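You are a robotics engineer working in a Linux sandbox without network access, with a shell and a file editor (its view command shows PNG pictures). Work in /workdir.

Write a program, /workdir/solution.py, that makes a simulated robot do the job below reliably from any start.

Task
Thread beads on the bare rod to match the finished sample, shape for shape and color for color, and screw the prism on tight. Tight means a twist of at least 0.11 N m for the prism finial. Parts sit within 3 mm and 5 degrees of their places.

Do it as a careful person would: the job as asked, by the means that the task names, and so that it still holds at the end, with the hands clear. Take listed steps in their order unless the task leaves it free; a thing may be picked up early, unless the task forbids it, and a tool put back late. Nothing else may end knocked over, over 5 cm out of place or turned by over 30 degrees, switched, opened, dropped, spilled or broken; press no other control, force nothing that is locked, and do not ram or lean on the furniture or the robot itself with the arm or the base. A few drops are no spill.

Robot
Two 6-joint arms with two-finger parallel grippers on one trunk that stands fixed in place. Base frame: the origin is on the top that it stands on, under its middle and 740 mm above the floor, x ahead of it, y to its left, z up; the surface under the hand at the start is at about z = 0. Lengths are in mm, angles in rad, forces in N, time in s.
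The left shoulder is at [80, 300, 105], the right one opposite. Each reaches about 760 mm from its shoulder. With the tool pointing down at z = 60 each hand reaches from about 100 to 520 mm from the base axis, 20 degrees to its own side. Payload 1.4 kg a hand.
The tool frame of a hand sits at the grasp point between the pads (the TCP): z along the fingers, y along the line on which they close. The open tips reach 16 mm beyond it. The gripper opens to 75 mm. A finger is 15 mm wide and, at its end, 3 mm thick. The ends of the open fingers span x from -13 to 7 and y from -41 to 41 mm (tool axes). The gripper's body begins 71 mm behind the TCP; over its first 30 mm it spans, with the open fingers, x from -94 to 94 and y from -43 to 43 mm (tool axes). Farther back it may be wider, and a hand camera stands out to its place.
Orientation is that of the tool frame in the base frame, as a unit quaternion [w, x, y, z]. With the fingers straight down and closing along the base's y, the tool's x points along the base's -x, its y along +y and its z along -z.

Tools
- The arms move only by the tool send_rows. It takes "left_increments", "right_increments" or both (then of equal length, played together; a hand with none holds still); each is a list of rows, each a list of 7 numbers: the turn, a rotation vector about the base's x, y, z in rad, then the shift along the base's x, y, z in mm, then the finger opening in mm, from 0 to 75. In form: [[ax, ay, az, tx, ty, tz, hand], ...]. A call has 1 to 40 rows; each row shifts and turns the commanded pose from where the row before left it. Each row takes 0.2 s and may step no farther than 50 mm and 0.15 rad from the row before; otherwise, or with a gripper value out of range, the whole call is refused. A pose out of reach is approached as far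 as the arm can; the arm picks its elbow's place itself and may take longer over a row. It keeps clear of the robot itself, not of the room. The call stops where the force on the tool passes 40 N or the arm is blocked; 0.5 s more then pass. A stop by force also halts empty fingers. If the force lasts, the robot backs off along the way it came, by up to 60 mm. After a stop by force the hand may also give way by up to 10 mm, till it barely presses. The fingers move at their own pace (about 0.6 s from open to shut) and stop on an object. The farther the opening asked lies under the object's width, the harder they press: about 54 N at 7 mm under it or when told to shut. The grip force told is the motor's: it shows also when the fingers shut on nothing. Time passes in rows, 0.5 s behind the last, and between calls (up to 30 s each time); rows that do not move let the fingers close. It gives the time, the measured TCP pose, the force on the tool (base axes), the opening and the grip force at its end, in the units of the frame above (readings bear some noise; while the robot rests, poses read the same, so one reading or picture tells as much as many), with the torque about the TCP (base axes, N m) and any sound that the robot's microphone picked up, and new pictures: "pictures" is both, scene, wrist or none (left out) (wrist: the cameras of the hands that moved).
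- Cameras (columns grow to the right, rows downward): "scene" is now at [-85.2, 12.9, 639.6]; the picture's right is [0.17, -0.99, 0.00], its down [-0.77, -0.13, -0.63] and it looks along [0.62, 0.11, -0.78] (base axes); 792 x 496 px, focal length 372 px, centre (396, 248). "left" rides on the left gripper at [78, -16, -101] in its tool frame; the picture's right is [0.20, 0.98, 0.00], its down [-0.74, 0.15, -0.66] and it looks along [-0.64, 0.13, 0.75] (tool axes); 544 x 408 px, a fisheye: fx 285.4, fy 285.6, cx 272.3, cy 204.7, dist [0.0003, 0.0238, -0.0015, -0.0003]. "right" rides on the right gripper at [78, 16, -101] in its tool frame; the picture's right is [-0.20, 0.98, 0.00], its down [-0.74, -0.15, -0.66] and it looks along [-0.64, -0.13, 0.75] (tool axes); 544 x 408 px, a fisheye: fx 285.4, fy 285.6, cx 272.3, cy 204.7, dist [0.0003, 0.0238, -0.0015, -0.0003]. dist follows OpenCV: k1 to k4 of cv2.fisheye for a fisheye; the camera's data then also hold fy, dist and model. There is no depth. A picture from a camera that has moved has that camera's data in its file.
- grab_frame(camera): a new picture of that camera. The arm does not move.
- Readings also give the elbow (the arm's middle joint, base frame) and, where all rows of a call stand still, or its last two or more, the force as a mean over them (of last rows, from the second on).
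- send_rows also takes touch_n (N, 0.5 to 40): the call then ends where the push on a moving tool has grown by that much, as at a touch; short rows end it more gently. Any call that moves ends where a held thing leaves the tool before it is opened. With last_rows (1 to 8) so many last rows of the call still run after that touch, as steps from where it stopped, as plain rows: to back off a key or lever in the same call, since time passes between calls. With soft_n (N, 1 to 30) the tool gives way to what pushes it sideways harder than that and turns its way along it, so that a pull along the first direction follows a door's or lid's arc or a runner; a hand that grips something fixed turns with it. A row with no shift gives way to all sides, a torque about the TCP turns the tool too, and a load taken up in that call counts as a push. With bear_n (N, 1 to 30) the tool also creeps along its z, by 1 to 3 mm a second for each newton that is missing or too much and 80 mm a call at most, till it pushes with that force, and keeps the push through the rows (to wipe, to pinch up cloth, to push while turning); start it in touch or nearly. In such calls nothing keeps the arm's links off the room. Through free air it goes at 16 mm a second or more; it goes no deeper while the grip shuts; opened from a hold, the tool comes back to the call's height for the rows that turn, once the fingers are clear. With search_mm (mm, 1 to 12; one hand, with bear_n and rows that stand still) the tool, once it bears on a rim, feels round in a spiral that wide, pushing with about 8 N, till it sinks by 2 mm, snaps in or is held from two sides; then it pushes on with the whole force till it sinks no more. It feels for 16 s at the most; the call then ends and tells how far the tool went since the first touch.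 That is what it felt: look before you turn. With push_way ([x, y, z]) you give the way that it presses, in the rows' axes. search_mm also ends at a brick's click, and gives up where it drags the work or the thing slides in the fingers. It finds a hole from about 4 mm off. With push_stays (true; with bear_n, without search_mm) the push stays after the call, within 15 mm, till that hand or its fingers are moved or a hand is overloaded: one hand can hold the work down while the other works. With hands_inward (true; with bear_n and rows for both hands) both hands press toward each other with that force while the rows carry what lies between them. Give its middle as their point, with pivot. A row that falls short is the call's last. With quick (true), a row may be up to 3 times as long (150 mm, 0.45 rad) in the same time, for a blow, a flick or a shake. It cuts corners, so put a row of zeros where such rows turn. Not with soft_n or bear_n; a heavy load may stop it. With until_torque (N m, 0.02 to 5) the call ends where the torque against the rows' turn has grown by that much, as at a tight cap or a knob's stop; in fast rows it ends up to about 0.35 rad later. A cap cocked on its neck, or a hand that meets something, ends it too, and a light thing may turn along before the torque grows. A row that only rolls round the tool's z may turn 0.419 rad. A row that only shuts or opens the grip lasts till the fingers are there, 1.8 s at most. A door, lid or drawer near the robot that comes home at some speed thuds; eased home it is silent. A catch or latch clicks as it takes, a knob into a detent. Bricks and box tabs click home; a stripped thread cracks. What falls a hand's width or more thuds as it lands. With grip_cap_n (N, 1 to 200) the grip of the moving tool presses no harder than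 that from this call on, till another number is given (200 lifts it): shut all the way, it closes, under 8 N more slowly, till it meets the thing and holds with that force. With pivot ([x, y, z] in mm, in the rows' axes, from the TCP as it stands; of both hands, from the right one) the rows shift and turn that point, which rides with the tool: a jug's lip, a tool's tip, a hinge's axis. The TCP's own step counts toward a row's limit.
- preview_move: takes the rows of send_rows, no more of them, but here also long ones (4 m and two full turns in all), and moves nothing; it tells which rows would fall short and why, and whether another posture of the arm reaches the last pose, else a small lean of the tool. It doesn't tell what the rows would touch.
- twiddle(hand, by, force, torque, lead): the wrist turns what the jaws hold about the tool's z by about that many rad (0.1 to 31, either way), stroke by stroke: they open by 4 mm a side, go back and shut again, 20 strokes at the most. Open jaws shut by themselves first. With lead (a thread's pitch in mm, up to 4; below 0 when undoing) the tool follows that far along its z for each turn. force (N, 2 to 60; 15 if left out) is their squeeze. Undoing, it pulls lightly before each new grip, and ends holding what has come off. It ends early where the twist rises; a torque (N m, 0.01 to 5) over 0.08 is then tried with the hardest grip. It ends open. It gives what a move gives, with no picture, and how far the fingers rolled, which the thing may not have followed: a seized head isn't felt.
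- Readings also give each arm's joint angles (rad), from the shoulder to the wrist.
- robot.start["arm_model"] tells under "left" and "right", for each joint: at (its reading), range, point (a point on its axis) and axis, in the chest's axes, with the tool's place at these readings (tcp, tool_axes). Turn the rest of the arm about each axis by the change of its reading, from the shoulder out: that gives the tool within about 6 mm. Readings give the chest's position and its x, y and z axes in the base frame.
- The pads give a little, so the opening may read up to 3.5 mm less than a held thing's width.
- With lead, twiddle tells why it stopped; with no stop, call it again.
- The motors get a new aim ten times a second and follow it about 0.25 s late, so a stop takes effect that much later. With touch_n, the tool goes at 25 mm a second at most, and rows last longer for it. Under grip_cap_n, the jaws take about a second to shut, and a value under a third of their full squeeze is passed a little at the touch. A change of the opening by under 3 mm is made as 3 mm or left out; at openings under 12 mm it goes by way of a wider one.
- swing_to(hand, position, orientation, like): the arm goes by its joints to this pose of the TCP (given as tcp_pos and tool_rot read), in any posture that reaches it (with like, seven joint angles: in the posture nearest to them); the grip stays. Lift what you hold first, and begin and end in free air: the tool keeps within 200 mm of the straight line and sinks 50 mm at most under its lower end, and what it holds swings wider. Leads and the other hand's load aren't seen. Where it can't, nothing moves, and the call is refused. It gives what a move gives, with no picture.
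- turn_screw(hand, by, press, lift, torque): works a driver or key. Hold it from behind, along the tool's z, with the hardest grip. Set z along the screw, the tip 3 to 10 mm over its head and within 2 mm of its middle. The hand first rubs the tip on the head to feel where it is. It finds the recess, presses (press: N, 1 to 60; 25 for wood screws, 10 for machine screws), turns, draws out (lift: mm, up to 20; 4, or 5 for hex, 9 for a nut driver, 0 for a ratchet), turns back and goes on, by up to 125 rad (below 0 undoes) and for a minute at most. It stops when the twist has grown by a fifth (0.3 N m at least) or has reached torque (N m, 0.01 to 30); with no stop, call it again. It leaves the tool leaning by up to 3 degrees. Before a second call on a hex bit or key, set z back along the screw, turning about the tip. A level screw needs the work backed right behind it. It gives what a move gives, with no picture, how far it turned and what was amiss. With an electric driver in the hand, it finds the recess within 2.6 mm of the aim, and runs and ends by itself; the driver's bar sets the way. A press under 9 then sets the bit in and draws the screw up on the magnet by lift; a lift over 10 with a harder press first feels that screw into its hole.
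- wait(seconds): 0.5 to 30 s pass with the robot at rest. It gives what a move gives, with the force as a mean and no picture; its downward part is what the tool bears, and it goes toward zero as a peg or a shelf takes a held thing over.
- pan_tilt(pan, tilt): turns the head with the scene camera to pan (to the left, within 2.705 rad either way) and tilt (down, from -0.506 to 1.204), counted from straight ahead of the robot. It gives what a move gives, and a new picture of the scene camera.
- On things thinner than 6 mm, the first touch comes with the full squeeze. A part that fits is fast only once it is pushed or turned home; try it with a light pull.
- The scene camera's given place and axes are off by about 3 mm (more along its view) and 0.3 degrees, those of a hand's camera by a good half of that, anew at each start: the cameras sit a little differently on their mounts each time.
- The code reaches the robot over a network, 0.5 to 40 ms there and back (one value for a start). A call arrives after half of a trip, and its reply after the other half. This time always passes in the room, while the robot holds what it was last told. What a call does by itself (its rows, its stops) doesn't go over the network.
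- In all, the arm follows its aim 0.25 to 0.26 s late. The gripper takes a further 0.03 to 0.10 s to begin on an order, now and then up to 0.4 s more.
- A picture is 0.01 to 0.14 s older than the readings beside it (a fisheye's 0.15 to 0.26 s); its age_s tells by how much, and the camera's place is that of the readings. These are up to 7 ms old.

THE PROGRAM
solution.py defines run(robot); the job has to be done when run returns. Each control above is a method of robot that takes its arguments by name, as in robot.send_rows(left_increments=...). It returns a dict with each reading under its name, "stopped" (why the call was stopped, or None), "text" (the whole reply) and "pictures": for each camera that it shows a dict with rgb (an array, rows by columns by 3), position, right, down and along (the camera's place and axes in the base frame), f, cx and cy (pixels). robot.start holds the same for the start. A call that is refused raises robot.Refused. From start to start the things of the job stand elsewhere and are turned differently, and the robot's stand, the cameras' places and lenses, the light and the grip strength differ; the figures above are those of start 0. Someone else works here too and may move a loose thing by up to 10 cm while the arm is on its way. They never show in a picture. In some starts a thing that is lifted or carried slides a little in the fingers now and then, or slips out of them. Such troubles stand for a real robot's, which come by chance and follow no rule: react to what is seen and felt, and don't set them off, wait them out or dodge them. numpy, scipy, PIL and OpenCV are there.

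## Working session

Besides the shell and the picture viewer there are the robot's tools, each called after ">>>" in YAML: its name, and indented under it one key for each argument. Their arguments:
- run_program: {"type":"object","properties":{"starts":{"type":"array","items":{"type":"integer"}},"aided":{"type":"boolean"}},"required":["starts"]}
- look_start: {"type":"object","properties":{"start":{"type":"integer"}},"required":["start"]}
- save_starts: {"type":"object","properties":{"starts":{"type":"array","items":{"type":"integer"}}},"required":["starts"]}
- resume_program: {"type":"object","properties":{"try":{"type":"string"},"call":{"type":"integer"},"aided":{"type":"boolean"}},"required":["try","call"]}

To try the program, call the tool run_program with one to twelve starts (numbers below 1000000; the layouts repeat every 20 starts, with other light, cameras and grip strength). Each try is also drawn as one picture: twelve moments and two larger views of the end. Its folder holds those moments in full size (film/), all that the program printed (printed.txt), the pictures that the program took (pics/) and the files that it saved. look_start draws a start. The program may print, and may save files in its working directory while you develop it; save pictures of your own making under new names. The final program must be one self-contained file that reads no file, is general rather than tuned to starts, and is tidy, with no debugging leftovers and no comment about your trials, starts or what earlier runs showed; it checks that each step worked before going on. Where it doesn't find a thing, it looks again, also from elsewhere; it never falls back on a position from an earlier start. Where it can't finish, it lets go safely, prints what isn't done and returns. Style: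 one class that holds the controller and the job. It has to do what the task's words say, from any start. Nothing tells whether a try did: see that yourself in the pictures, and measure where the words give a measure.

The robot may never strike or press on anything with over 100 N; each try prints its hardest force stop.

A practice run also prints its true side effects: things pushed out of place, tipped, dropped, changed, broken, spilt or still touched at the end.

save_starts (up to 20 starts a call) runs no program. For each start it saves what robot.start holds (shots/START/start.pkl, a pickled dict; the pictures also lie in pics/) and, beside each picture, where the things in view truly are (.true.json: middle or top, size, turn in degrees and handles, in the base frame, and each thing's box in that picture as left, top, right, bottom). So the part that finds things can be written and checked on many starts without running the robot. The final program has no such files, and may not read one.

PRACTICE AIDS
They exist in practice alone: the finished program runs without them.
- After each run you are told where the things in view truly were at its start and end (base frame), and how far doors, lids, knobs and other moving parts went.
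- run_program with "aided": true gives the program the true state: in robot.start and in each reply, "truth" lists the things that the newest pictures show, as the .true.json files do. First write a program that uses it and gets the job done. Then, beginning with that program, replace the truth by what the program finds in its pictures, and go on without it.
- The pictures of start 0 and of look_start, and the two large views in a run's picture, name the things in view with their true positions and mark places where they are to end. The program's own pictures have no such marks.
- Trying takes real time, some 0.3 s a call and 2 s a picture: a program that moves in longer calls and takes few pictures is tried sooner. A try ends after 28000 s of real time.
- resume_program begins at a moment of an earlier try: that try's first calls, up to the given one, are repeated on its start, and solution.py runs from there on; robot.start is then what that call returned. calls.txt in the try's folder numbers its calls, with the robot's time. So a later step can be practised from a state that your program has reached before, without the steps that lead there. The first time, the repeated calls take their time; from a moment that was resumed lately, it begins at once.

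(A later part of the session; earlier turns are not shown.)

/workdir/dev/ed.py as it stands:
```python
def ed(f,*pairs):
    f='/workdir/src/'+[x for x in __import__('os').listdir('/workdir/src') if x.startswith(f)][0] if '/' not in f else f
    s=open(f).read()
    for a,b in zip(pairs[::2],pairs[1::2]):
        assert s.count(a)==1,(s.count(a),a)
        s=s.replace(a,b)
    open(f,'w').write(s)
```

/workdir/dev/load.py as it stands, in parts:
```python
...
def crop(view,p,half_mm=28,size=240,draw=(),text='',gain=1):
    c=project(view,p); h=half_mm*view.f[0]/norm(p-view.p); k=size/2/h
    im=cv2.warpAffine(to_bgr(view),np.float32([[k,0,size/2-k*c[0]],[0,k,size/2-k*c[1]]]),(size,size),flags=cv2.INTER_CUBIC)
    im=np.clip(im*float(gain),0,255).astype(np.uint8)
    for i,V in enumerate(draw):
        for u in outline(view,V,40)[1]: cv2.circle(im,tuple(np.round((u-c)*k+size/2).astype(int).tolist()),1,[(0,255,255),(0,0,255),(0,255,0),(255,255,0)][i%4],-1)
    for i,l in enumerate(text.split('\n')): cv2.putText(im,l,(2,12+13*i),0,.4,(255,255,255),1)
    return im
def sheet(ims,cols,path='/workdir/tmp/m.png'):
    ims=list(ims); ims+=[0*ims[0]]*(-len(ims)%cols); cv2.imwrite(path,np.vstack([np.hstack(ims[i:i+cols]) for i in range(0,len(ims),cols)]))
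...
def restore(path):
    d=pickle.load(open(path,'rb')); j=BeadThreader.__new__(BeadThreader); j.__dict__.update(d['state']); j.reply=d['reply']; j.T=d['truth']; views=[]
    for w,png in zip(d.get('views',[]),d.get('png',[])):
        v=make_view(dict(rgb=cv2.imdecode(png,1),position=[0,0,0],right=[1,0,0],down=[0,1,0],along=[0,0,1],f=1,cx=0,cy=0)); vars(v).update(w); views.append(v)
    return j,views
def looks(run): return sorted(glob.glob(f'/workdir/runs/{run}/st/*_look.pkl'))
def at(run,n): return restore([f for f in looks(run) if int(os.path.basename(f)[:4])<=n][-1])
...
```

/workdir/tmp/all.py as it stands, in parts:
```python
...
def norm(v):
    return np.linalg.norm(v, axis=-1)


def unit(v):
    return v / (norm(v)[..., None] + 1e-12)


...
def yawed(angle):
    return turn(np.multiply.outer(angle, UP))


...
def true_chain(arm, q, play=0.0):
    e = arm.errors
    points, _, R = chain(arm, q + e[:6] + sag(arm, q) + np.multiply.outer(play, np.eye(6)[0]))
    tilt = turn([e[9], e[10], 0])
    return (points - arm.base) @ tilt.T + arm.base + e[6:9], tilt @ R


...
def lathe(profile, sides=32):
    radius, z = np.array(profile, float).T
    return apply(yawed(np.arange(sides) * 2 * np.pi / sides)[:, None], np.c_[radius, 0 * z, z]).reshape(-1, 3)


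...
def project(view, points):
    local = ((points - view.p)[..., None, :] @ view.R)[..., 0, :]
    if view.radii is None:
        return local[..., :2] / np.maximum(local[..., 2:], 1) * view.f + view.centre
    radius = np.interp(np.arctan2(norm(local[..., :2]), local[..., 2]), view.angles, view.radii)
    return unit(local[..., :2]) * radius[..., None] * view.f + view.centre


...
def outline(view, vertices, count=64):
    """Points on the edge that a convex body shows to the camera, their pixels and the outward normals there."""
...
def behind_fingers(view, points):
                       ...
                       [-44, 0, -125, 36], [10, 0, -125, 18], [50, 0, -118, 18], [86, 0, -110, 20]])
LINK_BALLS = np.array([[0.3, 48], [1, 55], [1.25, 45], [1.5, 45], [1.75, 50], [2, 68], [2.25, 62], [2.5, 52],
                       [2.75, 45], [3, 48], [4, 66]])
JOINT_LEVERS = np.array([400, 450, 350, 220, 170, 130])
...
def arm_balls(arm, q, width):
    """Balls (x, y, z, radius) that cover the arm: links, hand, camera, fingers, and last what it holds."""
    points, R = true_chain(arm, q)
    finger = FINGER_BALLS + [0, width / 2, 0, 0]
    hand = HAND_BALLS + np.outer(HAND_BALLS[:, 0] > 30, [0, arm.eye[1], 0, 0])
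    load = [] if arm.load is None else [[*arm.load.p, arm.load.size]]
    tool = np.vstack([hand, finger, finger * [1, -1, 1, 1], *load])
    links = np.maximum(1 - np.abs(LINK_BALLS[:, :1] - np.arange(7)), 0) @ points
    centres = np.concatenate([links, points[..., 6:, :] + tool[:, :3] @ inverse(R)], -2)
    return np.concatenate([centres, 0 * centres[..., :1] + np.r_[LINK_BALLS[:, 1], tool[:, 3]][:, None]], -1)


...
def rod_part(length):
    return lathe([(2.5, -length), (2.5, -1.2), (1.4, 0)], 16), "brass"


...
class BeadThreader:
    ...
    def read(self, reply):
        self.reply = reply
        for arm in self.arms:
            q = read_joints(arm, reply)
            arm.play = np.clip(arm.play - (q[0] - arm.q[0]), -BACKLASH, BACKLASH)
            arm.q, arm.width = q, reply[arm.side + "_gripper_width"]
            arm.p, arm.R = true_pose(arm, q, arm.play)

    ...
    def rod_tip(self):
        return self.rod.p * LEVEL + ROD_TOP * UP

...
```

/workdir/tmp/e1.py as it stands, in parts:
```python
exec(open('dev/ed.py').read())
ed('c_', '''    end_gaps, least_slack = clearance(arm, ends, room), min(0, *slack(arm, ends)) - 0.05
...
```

View /workdir/tmp/m.png

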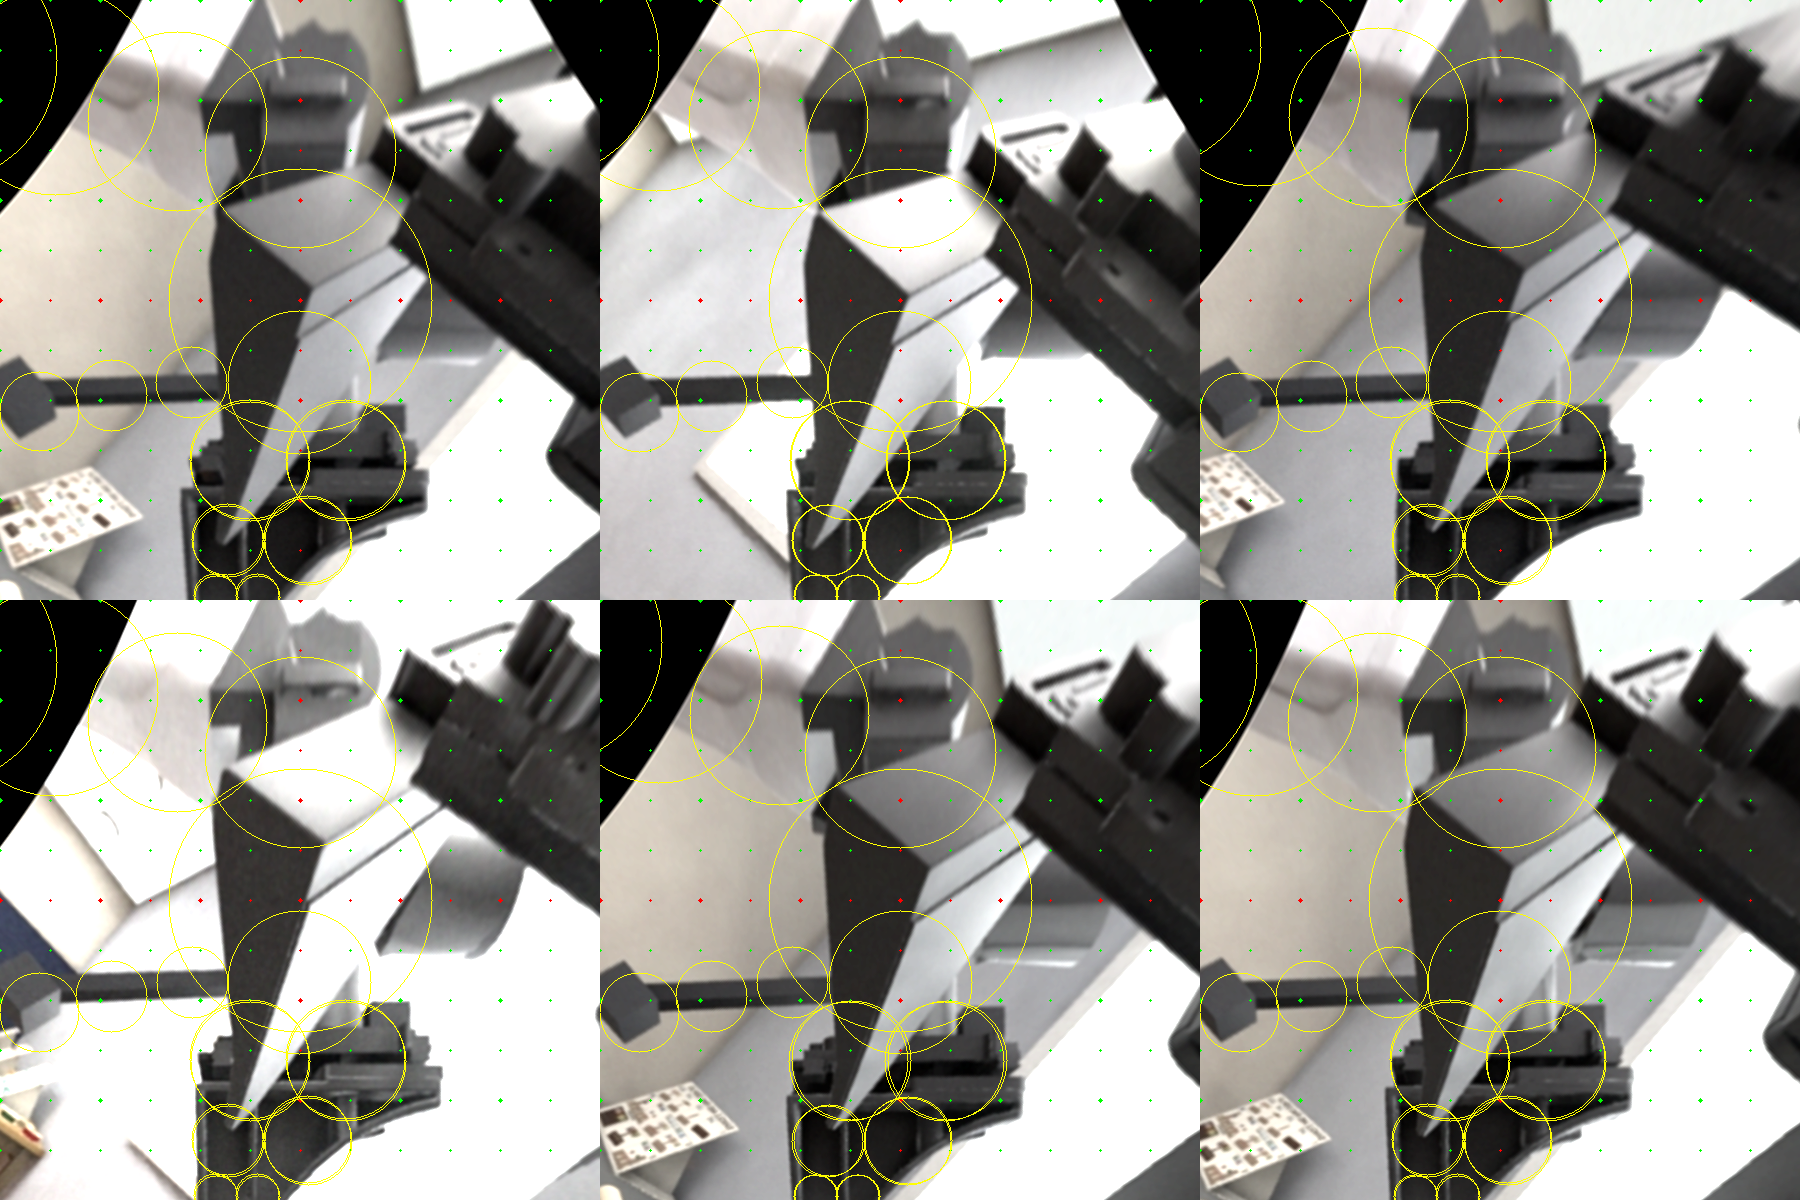

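```bash
cd /workdir && python3 - <<'E'
exec(open('dev/ed.py').read())
ed('c_', '''LINK_BALLS = np.array([[0.3, 48], [1, 55], [1.25, 45], [1.5, 45], [1.75, 50], [2, 68], [2.25, 62], [2.5, 52],
                       [2.75, 45], [3, 48], [4, 66]])''', '''# Each ball on the links: its place along the joints, how far it stands out along the fifth axis, its radius.
LINK_BALLS = np.array([[0.3, 0, 48], [1, 0, 55], [1.25, 0, 45], [1.5, 0, 45], [1.75, 0, 50], [2, 0, 68], [2.25, 0, 62],
                       [2.5, 0, 52], [2.75, 0, 45], [3, 0, 52], [4, 0, 56], [4, -72, 42]])''',
'''    links = np.maximum(1 - np.abs(LINK_BALLS[:, :1] - np.arange(7)), 0) @ points
''', '''    links = np.maximum(1 - np.abs(LINK_BALLS[:, :1] - np.arange(7)), 0) @ points
    links += LINK_BALLS[:, 1:2] * (R @ yawed(-q[..., 5]))[..., None, :, 0]
''', 'np.r_[LINK_BALLS[:, 1], tool', 'np.r_[LINK_BALLS[:, 2], tool')
E
cat > tmp/c.py <<'E'
exec(open('dev/load.py').read())
C=[]
for run in ('030_start48','030_start51','030_start39','030_start36','030_start30','030_start32','030_start46'):
  for f in looks(run):
    d=pickle.load(open(f,'rb'))
    for i,w in enumerate(d['views']):
        for k,a in enumerate(d['state']['arms']):
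            if w['camera'].side==a.side or abs(a.errors[3])<1e-6: continue
            P,R=true_chain(a,a.q); way=unit(P[4]-w['p']); loc=way@w['R']; v=SimpleNamespace(**w); v.jaws=v.jaws[2-2*k:4-2*k]
            if loc[2]>.7 and -.45<loc[1]<(.4 if w['camera'].side=='scene' else 0.15) and norm(P[4]-w['p'])<620 and not behind_fingers(v,P[3:5]).any(): C.append((way@R,f,i,k))
ims=[]; W=np.array([c[0] for c in C]); ch=[0]
for _ in range(11): ch.append(np.argmax(norm(W[:,None]-W[ch]).min(1)))
for c in ch:
    m,f,i,k=C[c]; j,V=restore(f); v=V[i]; a=j.arms[k]; P,_=true_chain(a,a.q); print(m,f)
    S=lathe([(np.cos(t),np.sin(t)) for t in np.linspace(-1.5,1.5,9)],16)
    im=crop(v,P[4],190,480,gain=1.5); c=project(v,P[4]); kk=240/(190*v.f[0]/norm(P[4]-v.p)); mask=np.zeros((480,480),np.uint8)
    for b in arm_balls(a,a.q,a.width): cv2.fillConvexPoly(mask,np.int32((outline(v,b[:3]+b[3]*S)[1]-c)*kk+240),1)
    cv2.drawContours(im,cv2.findContours(mask,cv2.RETR_LIST,1)[0],-1,(0,255,255)); ims.append(im)
sheet(ims,4)
E
python3 tmp/c.py
```

```text
[0.28 0.63 0.73] /workdir/runs/030_start48/st/0021_look.pkl
[-0.23 -0.65 -0.73] /workdir/runs/030_start32/st/0767_look.pkl
[-0.04 -0.74  0.67] /workdir/runs/030_start46/st/0052_look.pkl
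[-0.08  0.8  -0.6 ] /workdir/runs/030_start46/st/0313_look.pkl
[-0.73  0.25  0.64] /workdir/runs/030_start51/st/0052_look.pkl
[0.97 0.16 0.18] /workdir/runs/030_start32/st/0021_look.pkl
[-0.51 -0.85  0.08] /workdir/runs/030_start48/st/0196_look.pkl
[-0.28  0.95  0.09] /workdir/runs/030_start48/st/0066_look.pkl
[-0.18 -0.09  0.98] /workdir/runs/030_start36/st/0052_look.pkl
[ 0.75 -0.32  0.58] /workdir/runs/030_start30/st/0052_look.pkl
[ 0.37 -0.91  0.2 ] /workdir/runs/030_start36/st/0060_look.pkl
[-0.31  0.32 -0.89] /workdir/runs/030_start39/st/0692_look.pkl
```

View /workdir/tmp/m.png

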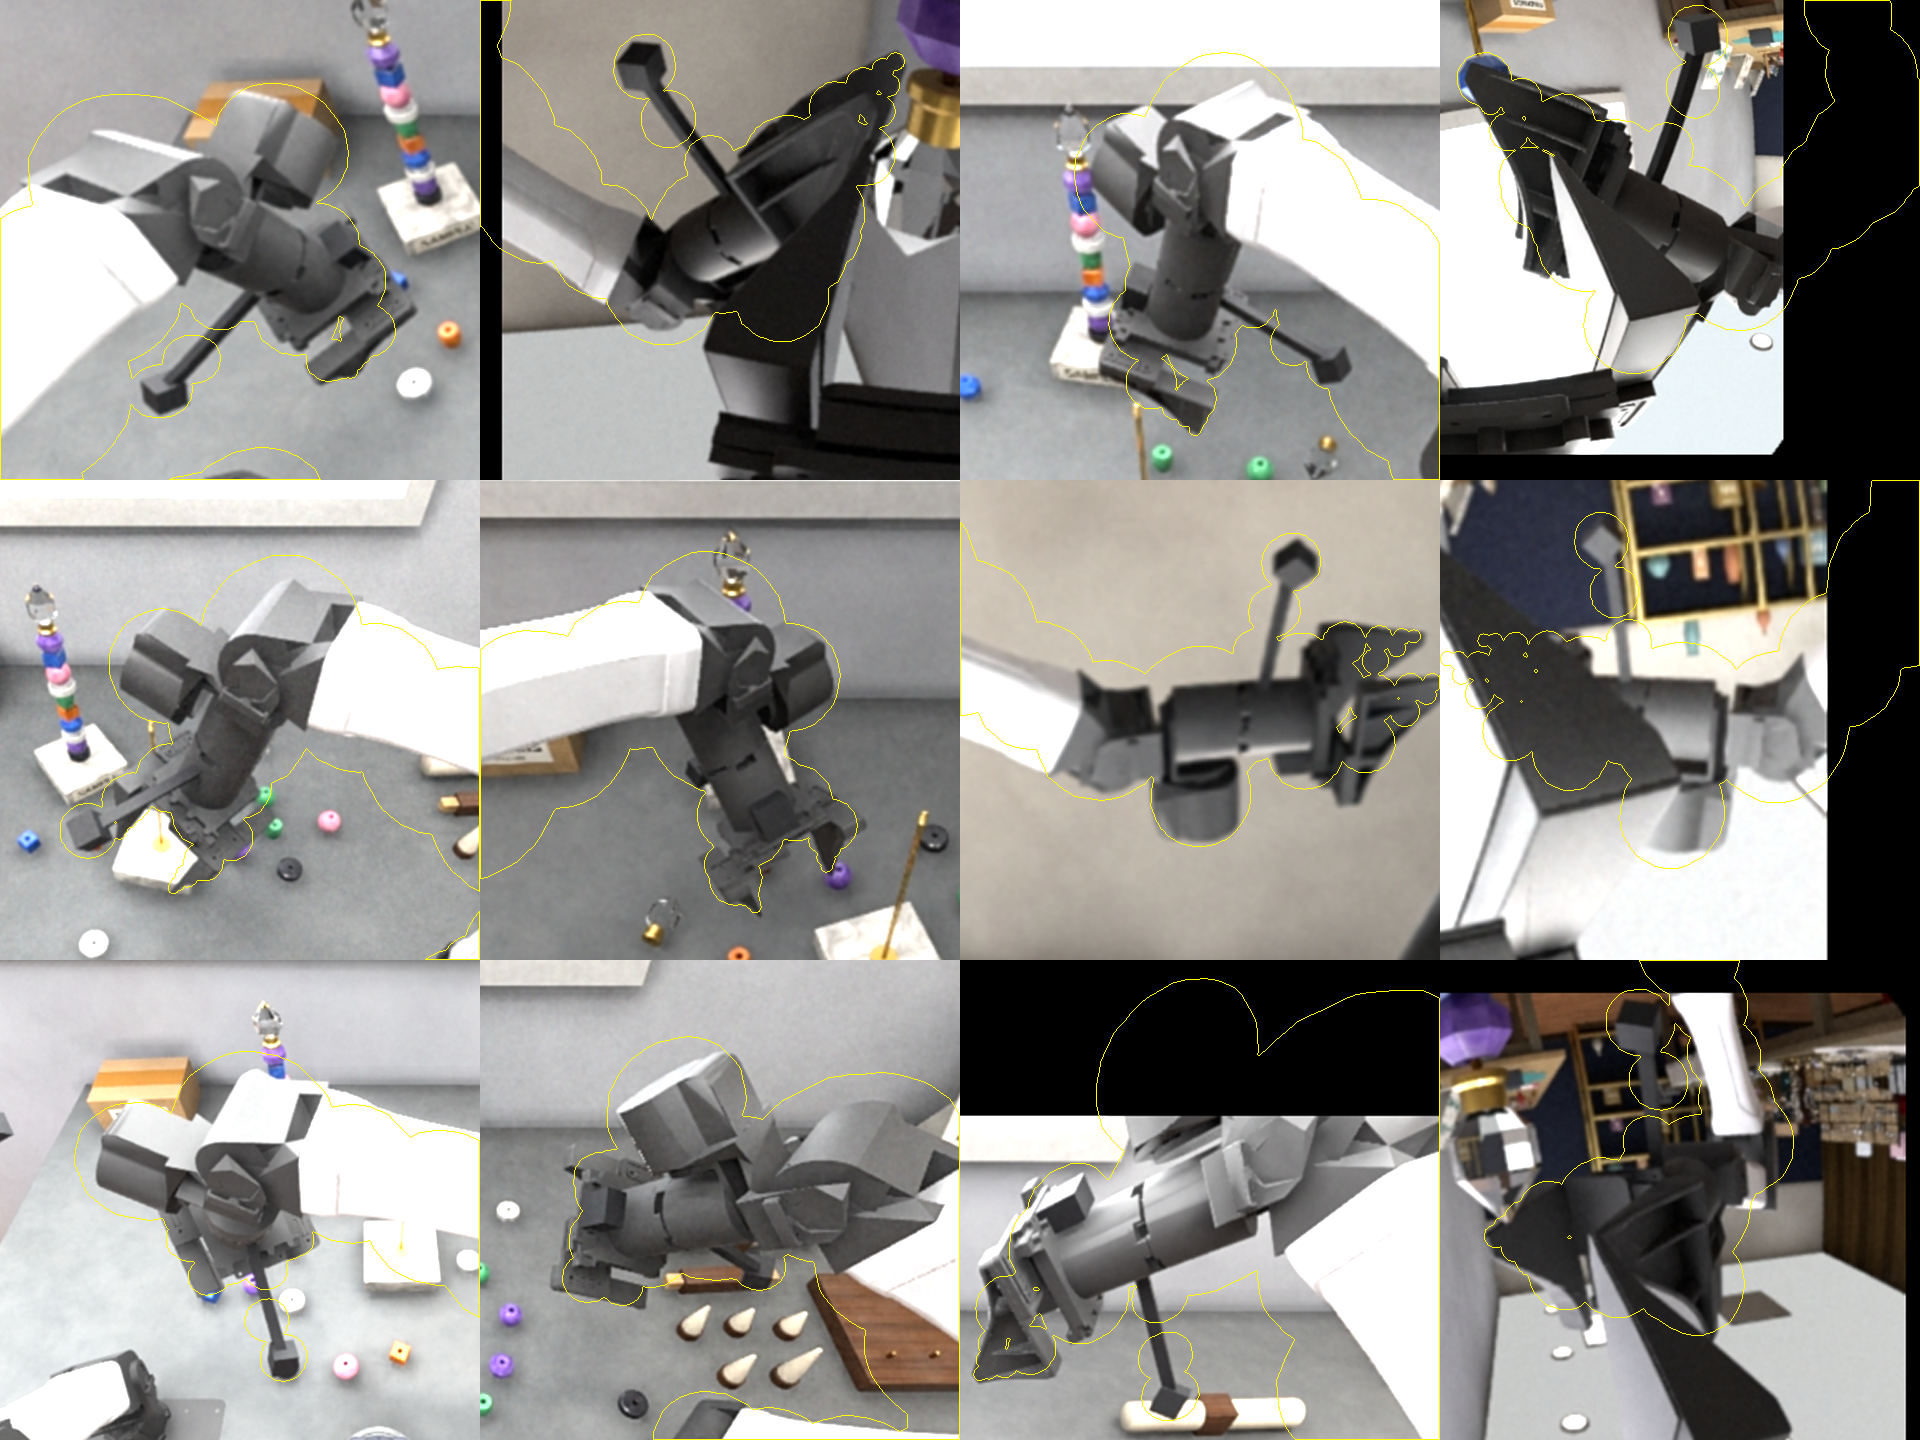

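```bash
cd /workdir && grep -h TEXT runs/02[2-9]*/out.txt runs/030*/out.txt | sed -e 's/.*TEXT//' -e 's/[0-9]\+/N/g' | sort | uniq -c | sort -rn | cut -c1-220; grep -c leant runs/02[2-9]*/out.txt runs/030*/out.txt | grep -v ":0"; for r in runs/030_*; do echo $r $(grep -E "ENTER|MOUNTED" $r/out.txt | sed -e 's/.*ENTER None \[ *[^ ]* *[^ ]* *//' -e 's/\].*h.*//' -e 's/.*MOUNTED.*/|/' | tr '\n' ' ' | cut -c1-350); done; awk '/MOUNTED 7/{f=1} /MOUNTED 8/{f=0} f' runs/030_start30/out.txt | grep -E "rod|load|ENTER" | cut -c1-150
cat > tmp/c.py <<'E'
exec(open('dev/load.py').read())
ims=[]
for run,n in (('030_start48',201),('030_start48',219),('030_start48',237),('030_start48',275)):
    j,V=at(run,n)
    for v in V: ims.append(crop(v,j.rod_tip(),45,400,[rod_part(45)[0]+j.rod_tip()],str(n)))
sheet(ims,4)
E
python3 tmp/c.py
```

```text
     79  ['heard: thud']
     13  ["right hand out of reach, approached as far as the arm can: row N (row N: the arm would meet the robot's body; short by N.N mm and N.N rad)"]
     12  ['the left forearm leant on something, up to N N']
      6  ['stopped in row N (left hand): the held thing left the tool; the commanded pose is now the measured one']
      4  ['stops so far: N, the hardest at N N']
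      1  ['stops so far: N, the hardest at N N', 'stopped in row N (right hand): the force on the tool passed its limit at N N (the readings are from after the stop); the commanded pose is now the measured one']
      1  ['stopped in row N (right hand): the held thing left the tool; the commanded pose is now the measured one']
      1  ['heard: thud', 'stopped in row N (left hand): the held thing left the tool; the commanded pose is now the measured one']
runs/030_start42/out.txt:4
runs/030_start48/out.txt:8
runs/030_start30 -8.1 | -15.3 | -2.2 -1.7 -2.2 | -8.8 | -3.3 -8.7 | -8.2 | -8. | -4. -3.9 -4.1 -3.7 -4.4 -3.5 -3.6 -7.5 | -8.2 | -7.8 | -3.9 |
runs/030_start32 -8.3 | -8.1 | -7.6 | -7. | -8.1 | -8.6 | -9.6 | -2.6 -7.3 | -7.7 | -9.8 | -4.5 |
runs/030_start36 -8.5 | -8.9 | -7.7 | -3.1 -7.9 | -8. | -7.5 | -8.2 | -9.8 | -3.5 -8. | -7.8 | -1.6 -5.2 |
runs/030_start39 -7.3 | -7.6 | -7.5 | -9.3 | -8.5 | -7.3 | -8.1 | -13.5 | -7.9 -8.3 | -7.7 | -4.4 |
runs/030_start42 -8.9 | -9.5 | -7.7 | -7.3 | -8.9 | -8. | -5. | -7.5 | -8.3 |
runs/030_start46 -7.5 | -9.8 | -7.1 | -7.5 | -8.7 | -8.1 | -11.8 | -8.4 | -10.3 | -9.8 | -2. -4.8 |
runs/030_start48 -9.1 | 7.3 7.6 7.2 7.6 -2.7 -9.4 | -7.3 | -7.2 | -7.8 | -7.7 | -7.8 | -3.5 -3.7 -8.5 | -8.2 | -8.6 | -3.9 |
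runs/030_start51 -7.7 | -7.1 | -7. | -8.4 | -7.2 | -2.5 -10.6 | -7.7 | -8.1 | -7.7 | -8.2 |
[683]   rod [330.2 371.9 262. ] [ 4.6  0.6 -1.5] [array([-0.3, -0.1,  0.1])] m [0.62]
[689]   rod [323.3 370.5 264.8] [-2.4 -0.8  1.3] [array([-0.7, -0.2,  0.1]), array([ 0. , -0.1,  1.4])] m [0.62, 0.84]
[689]   load [ 2.5 -0.2  3.2] [1.2 0.4 0. ] end [320.8 370.9 272.1] m 0.75
[705] ENTER None [-0.5 -0.3 -4. ] h 10
[708]   load [ 2.5 -0.3  2.9] [-3.1 -0.3  0. ] end [323.6 370.1 261.1] m 0.59
[712]   rod [323.5 371.5 264.6] [ 0.3  1.  -0.2] [array([-0.5, -0.2, -0.2]), array([ 0.1, -0. ,  1.5])] m [0.64, 0.87]
[712]   load [ 2.4 -0.2  3.7] [0.2 0.4 0. ] end [326.2 370.8 273.7] m 0.77
[726] ENTER None [ 1.1 -0.7 -3.9] h 10
[729]   load [ 2.9 -0.4  3. ] [-2.8 -0.3  0. ] end [324.9 370.6 260.9] m 0.56
[734]   rod [323.2 369.3 264.7] [-0.4 -2.2  0.2] [array([-0.8, -0.2, -0.1]), array([ 0. , -0. ,  1.3])] m [0.61, 0.91]
[734]   load [ 2.6 -0.3  3.1] [0.1 0.3 0. ] end [325.2 372.  272.7] m 0.79
[748] ENTER None [-0.6 -0.3 -4.1] h 10
[751]   load [ 2.8 -0.3  3. ] [-2.6 -1.1  0. ] end [323.2 369.4 260.6] m 0.57
[755]   rod [323.5 371.3 264.3] [ 0.3  2.  -0.5] [array([-0.4, -0.1, -0.2]), array([ 0. , -0.2,  1. ])] m [0.64, 0.86]
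[755]   load [ 2.2 -0.2  3.9] [ 0.2 -0.2  0. ] end [326.5 370.4 274.2] m 0.77
[774] ENTER None [ 0.3 -0.3 -3.7] h 10
[777]   load [ 2.6 -0.4  3.2] [-3.4 -1.1  0. ] end [324.3 371.1 260.5] m 0.61
[781]   rod [323.5 370.  264.6] [ 0.  -1.3  0.3] [array([-0.6, -0.2, -0.2]), array([ 0. , -0.1,  1.1])] m [0.63, 0.9]
[781]   load [ 2.6 -0.3  3.3] [-0.2 -0.1  0. ] end [326.1 372.8 273.9] m 0.81
[800] ENTER None [ 2.3 -0.2 -4.4] h 10
[803]   load [ 3.1 -0.5  2.6] [-3.3 -0.9  0. ] end [326.1 369.8 260.2] m 0.55
[808]   rod [323.8 370.3 264.5] [ 0.2  0.3 -0.1] [array([-0.6, -0.2, -0.1]), array([ 0. , -0. ,  1.3])] m [0.65, 0.85]
[808]   load [ 2.4 -0.3  3.3] [-0.   0.1  0. ] end [327.2 369.8 273.7] m 0.75
[822] ENTER None [ 2.5  0.2 -3.5] h 10
[825]   load [ 2.5 -0.3  3.3] [-3.5 -0.9  0. ] end [327.2 370.8 260.9] m 0.6
  [827] !! slip_on: the round pink bead would not go on the rod
[835]   rod [331.1 372.4 262. ] [ 5.3  1.2 -1.5] [array([-0.4, -0.1,  0.2])] m [0.68]
[840]   rod [324.3 370.7 264.4] [-1.5 -0.5  0.9] [array([-0.8, -0.2, -0. ]), array([ 0. , -0. ,  0.8])] m [0.64, 0.86]
[840]   load [ 2.1 -0.2  3.8] [ 0.2 -0.3  0. ] end [324.4 372.9 275.7] m 0.8
[855] ENTER None [ 1.  -0.2 -3.6] h 10
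[858]   load [ 2.6 -0.4  3.1] [-3.7 -1.   0. ] end [325.5 370.5 260.5] m 0.64
[862]   rod [324.  370.4 264.6] [-0.2 -0.3  0.2] [array([-0.8, -0.2, -0.1]), array([-0. , -0.1,  1.4])] m [0.62, 0.84]
[862]   load [ 2.3 -0.3  3.6] [-0.7 -0.2  0. ] end [327.4 371.2 273. ] m 0.82
[869] ENTER None [-0.6 -0.7 -7.5] h 10
[872]   load [ 2.5 -0.3  3.3] [0.3 0.4 0. ] end [323.1 369.6 257.3] m 0.69
```

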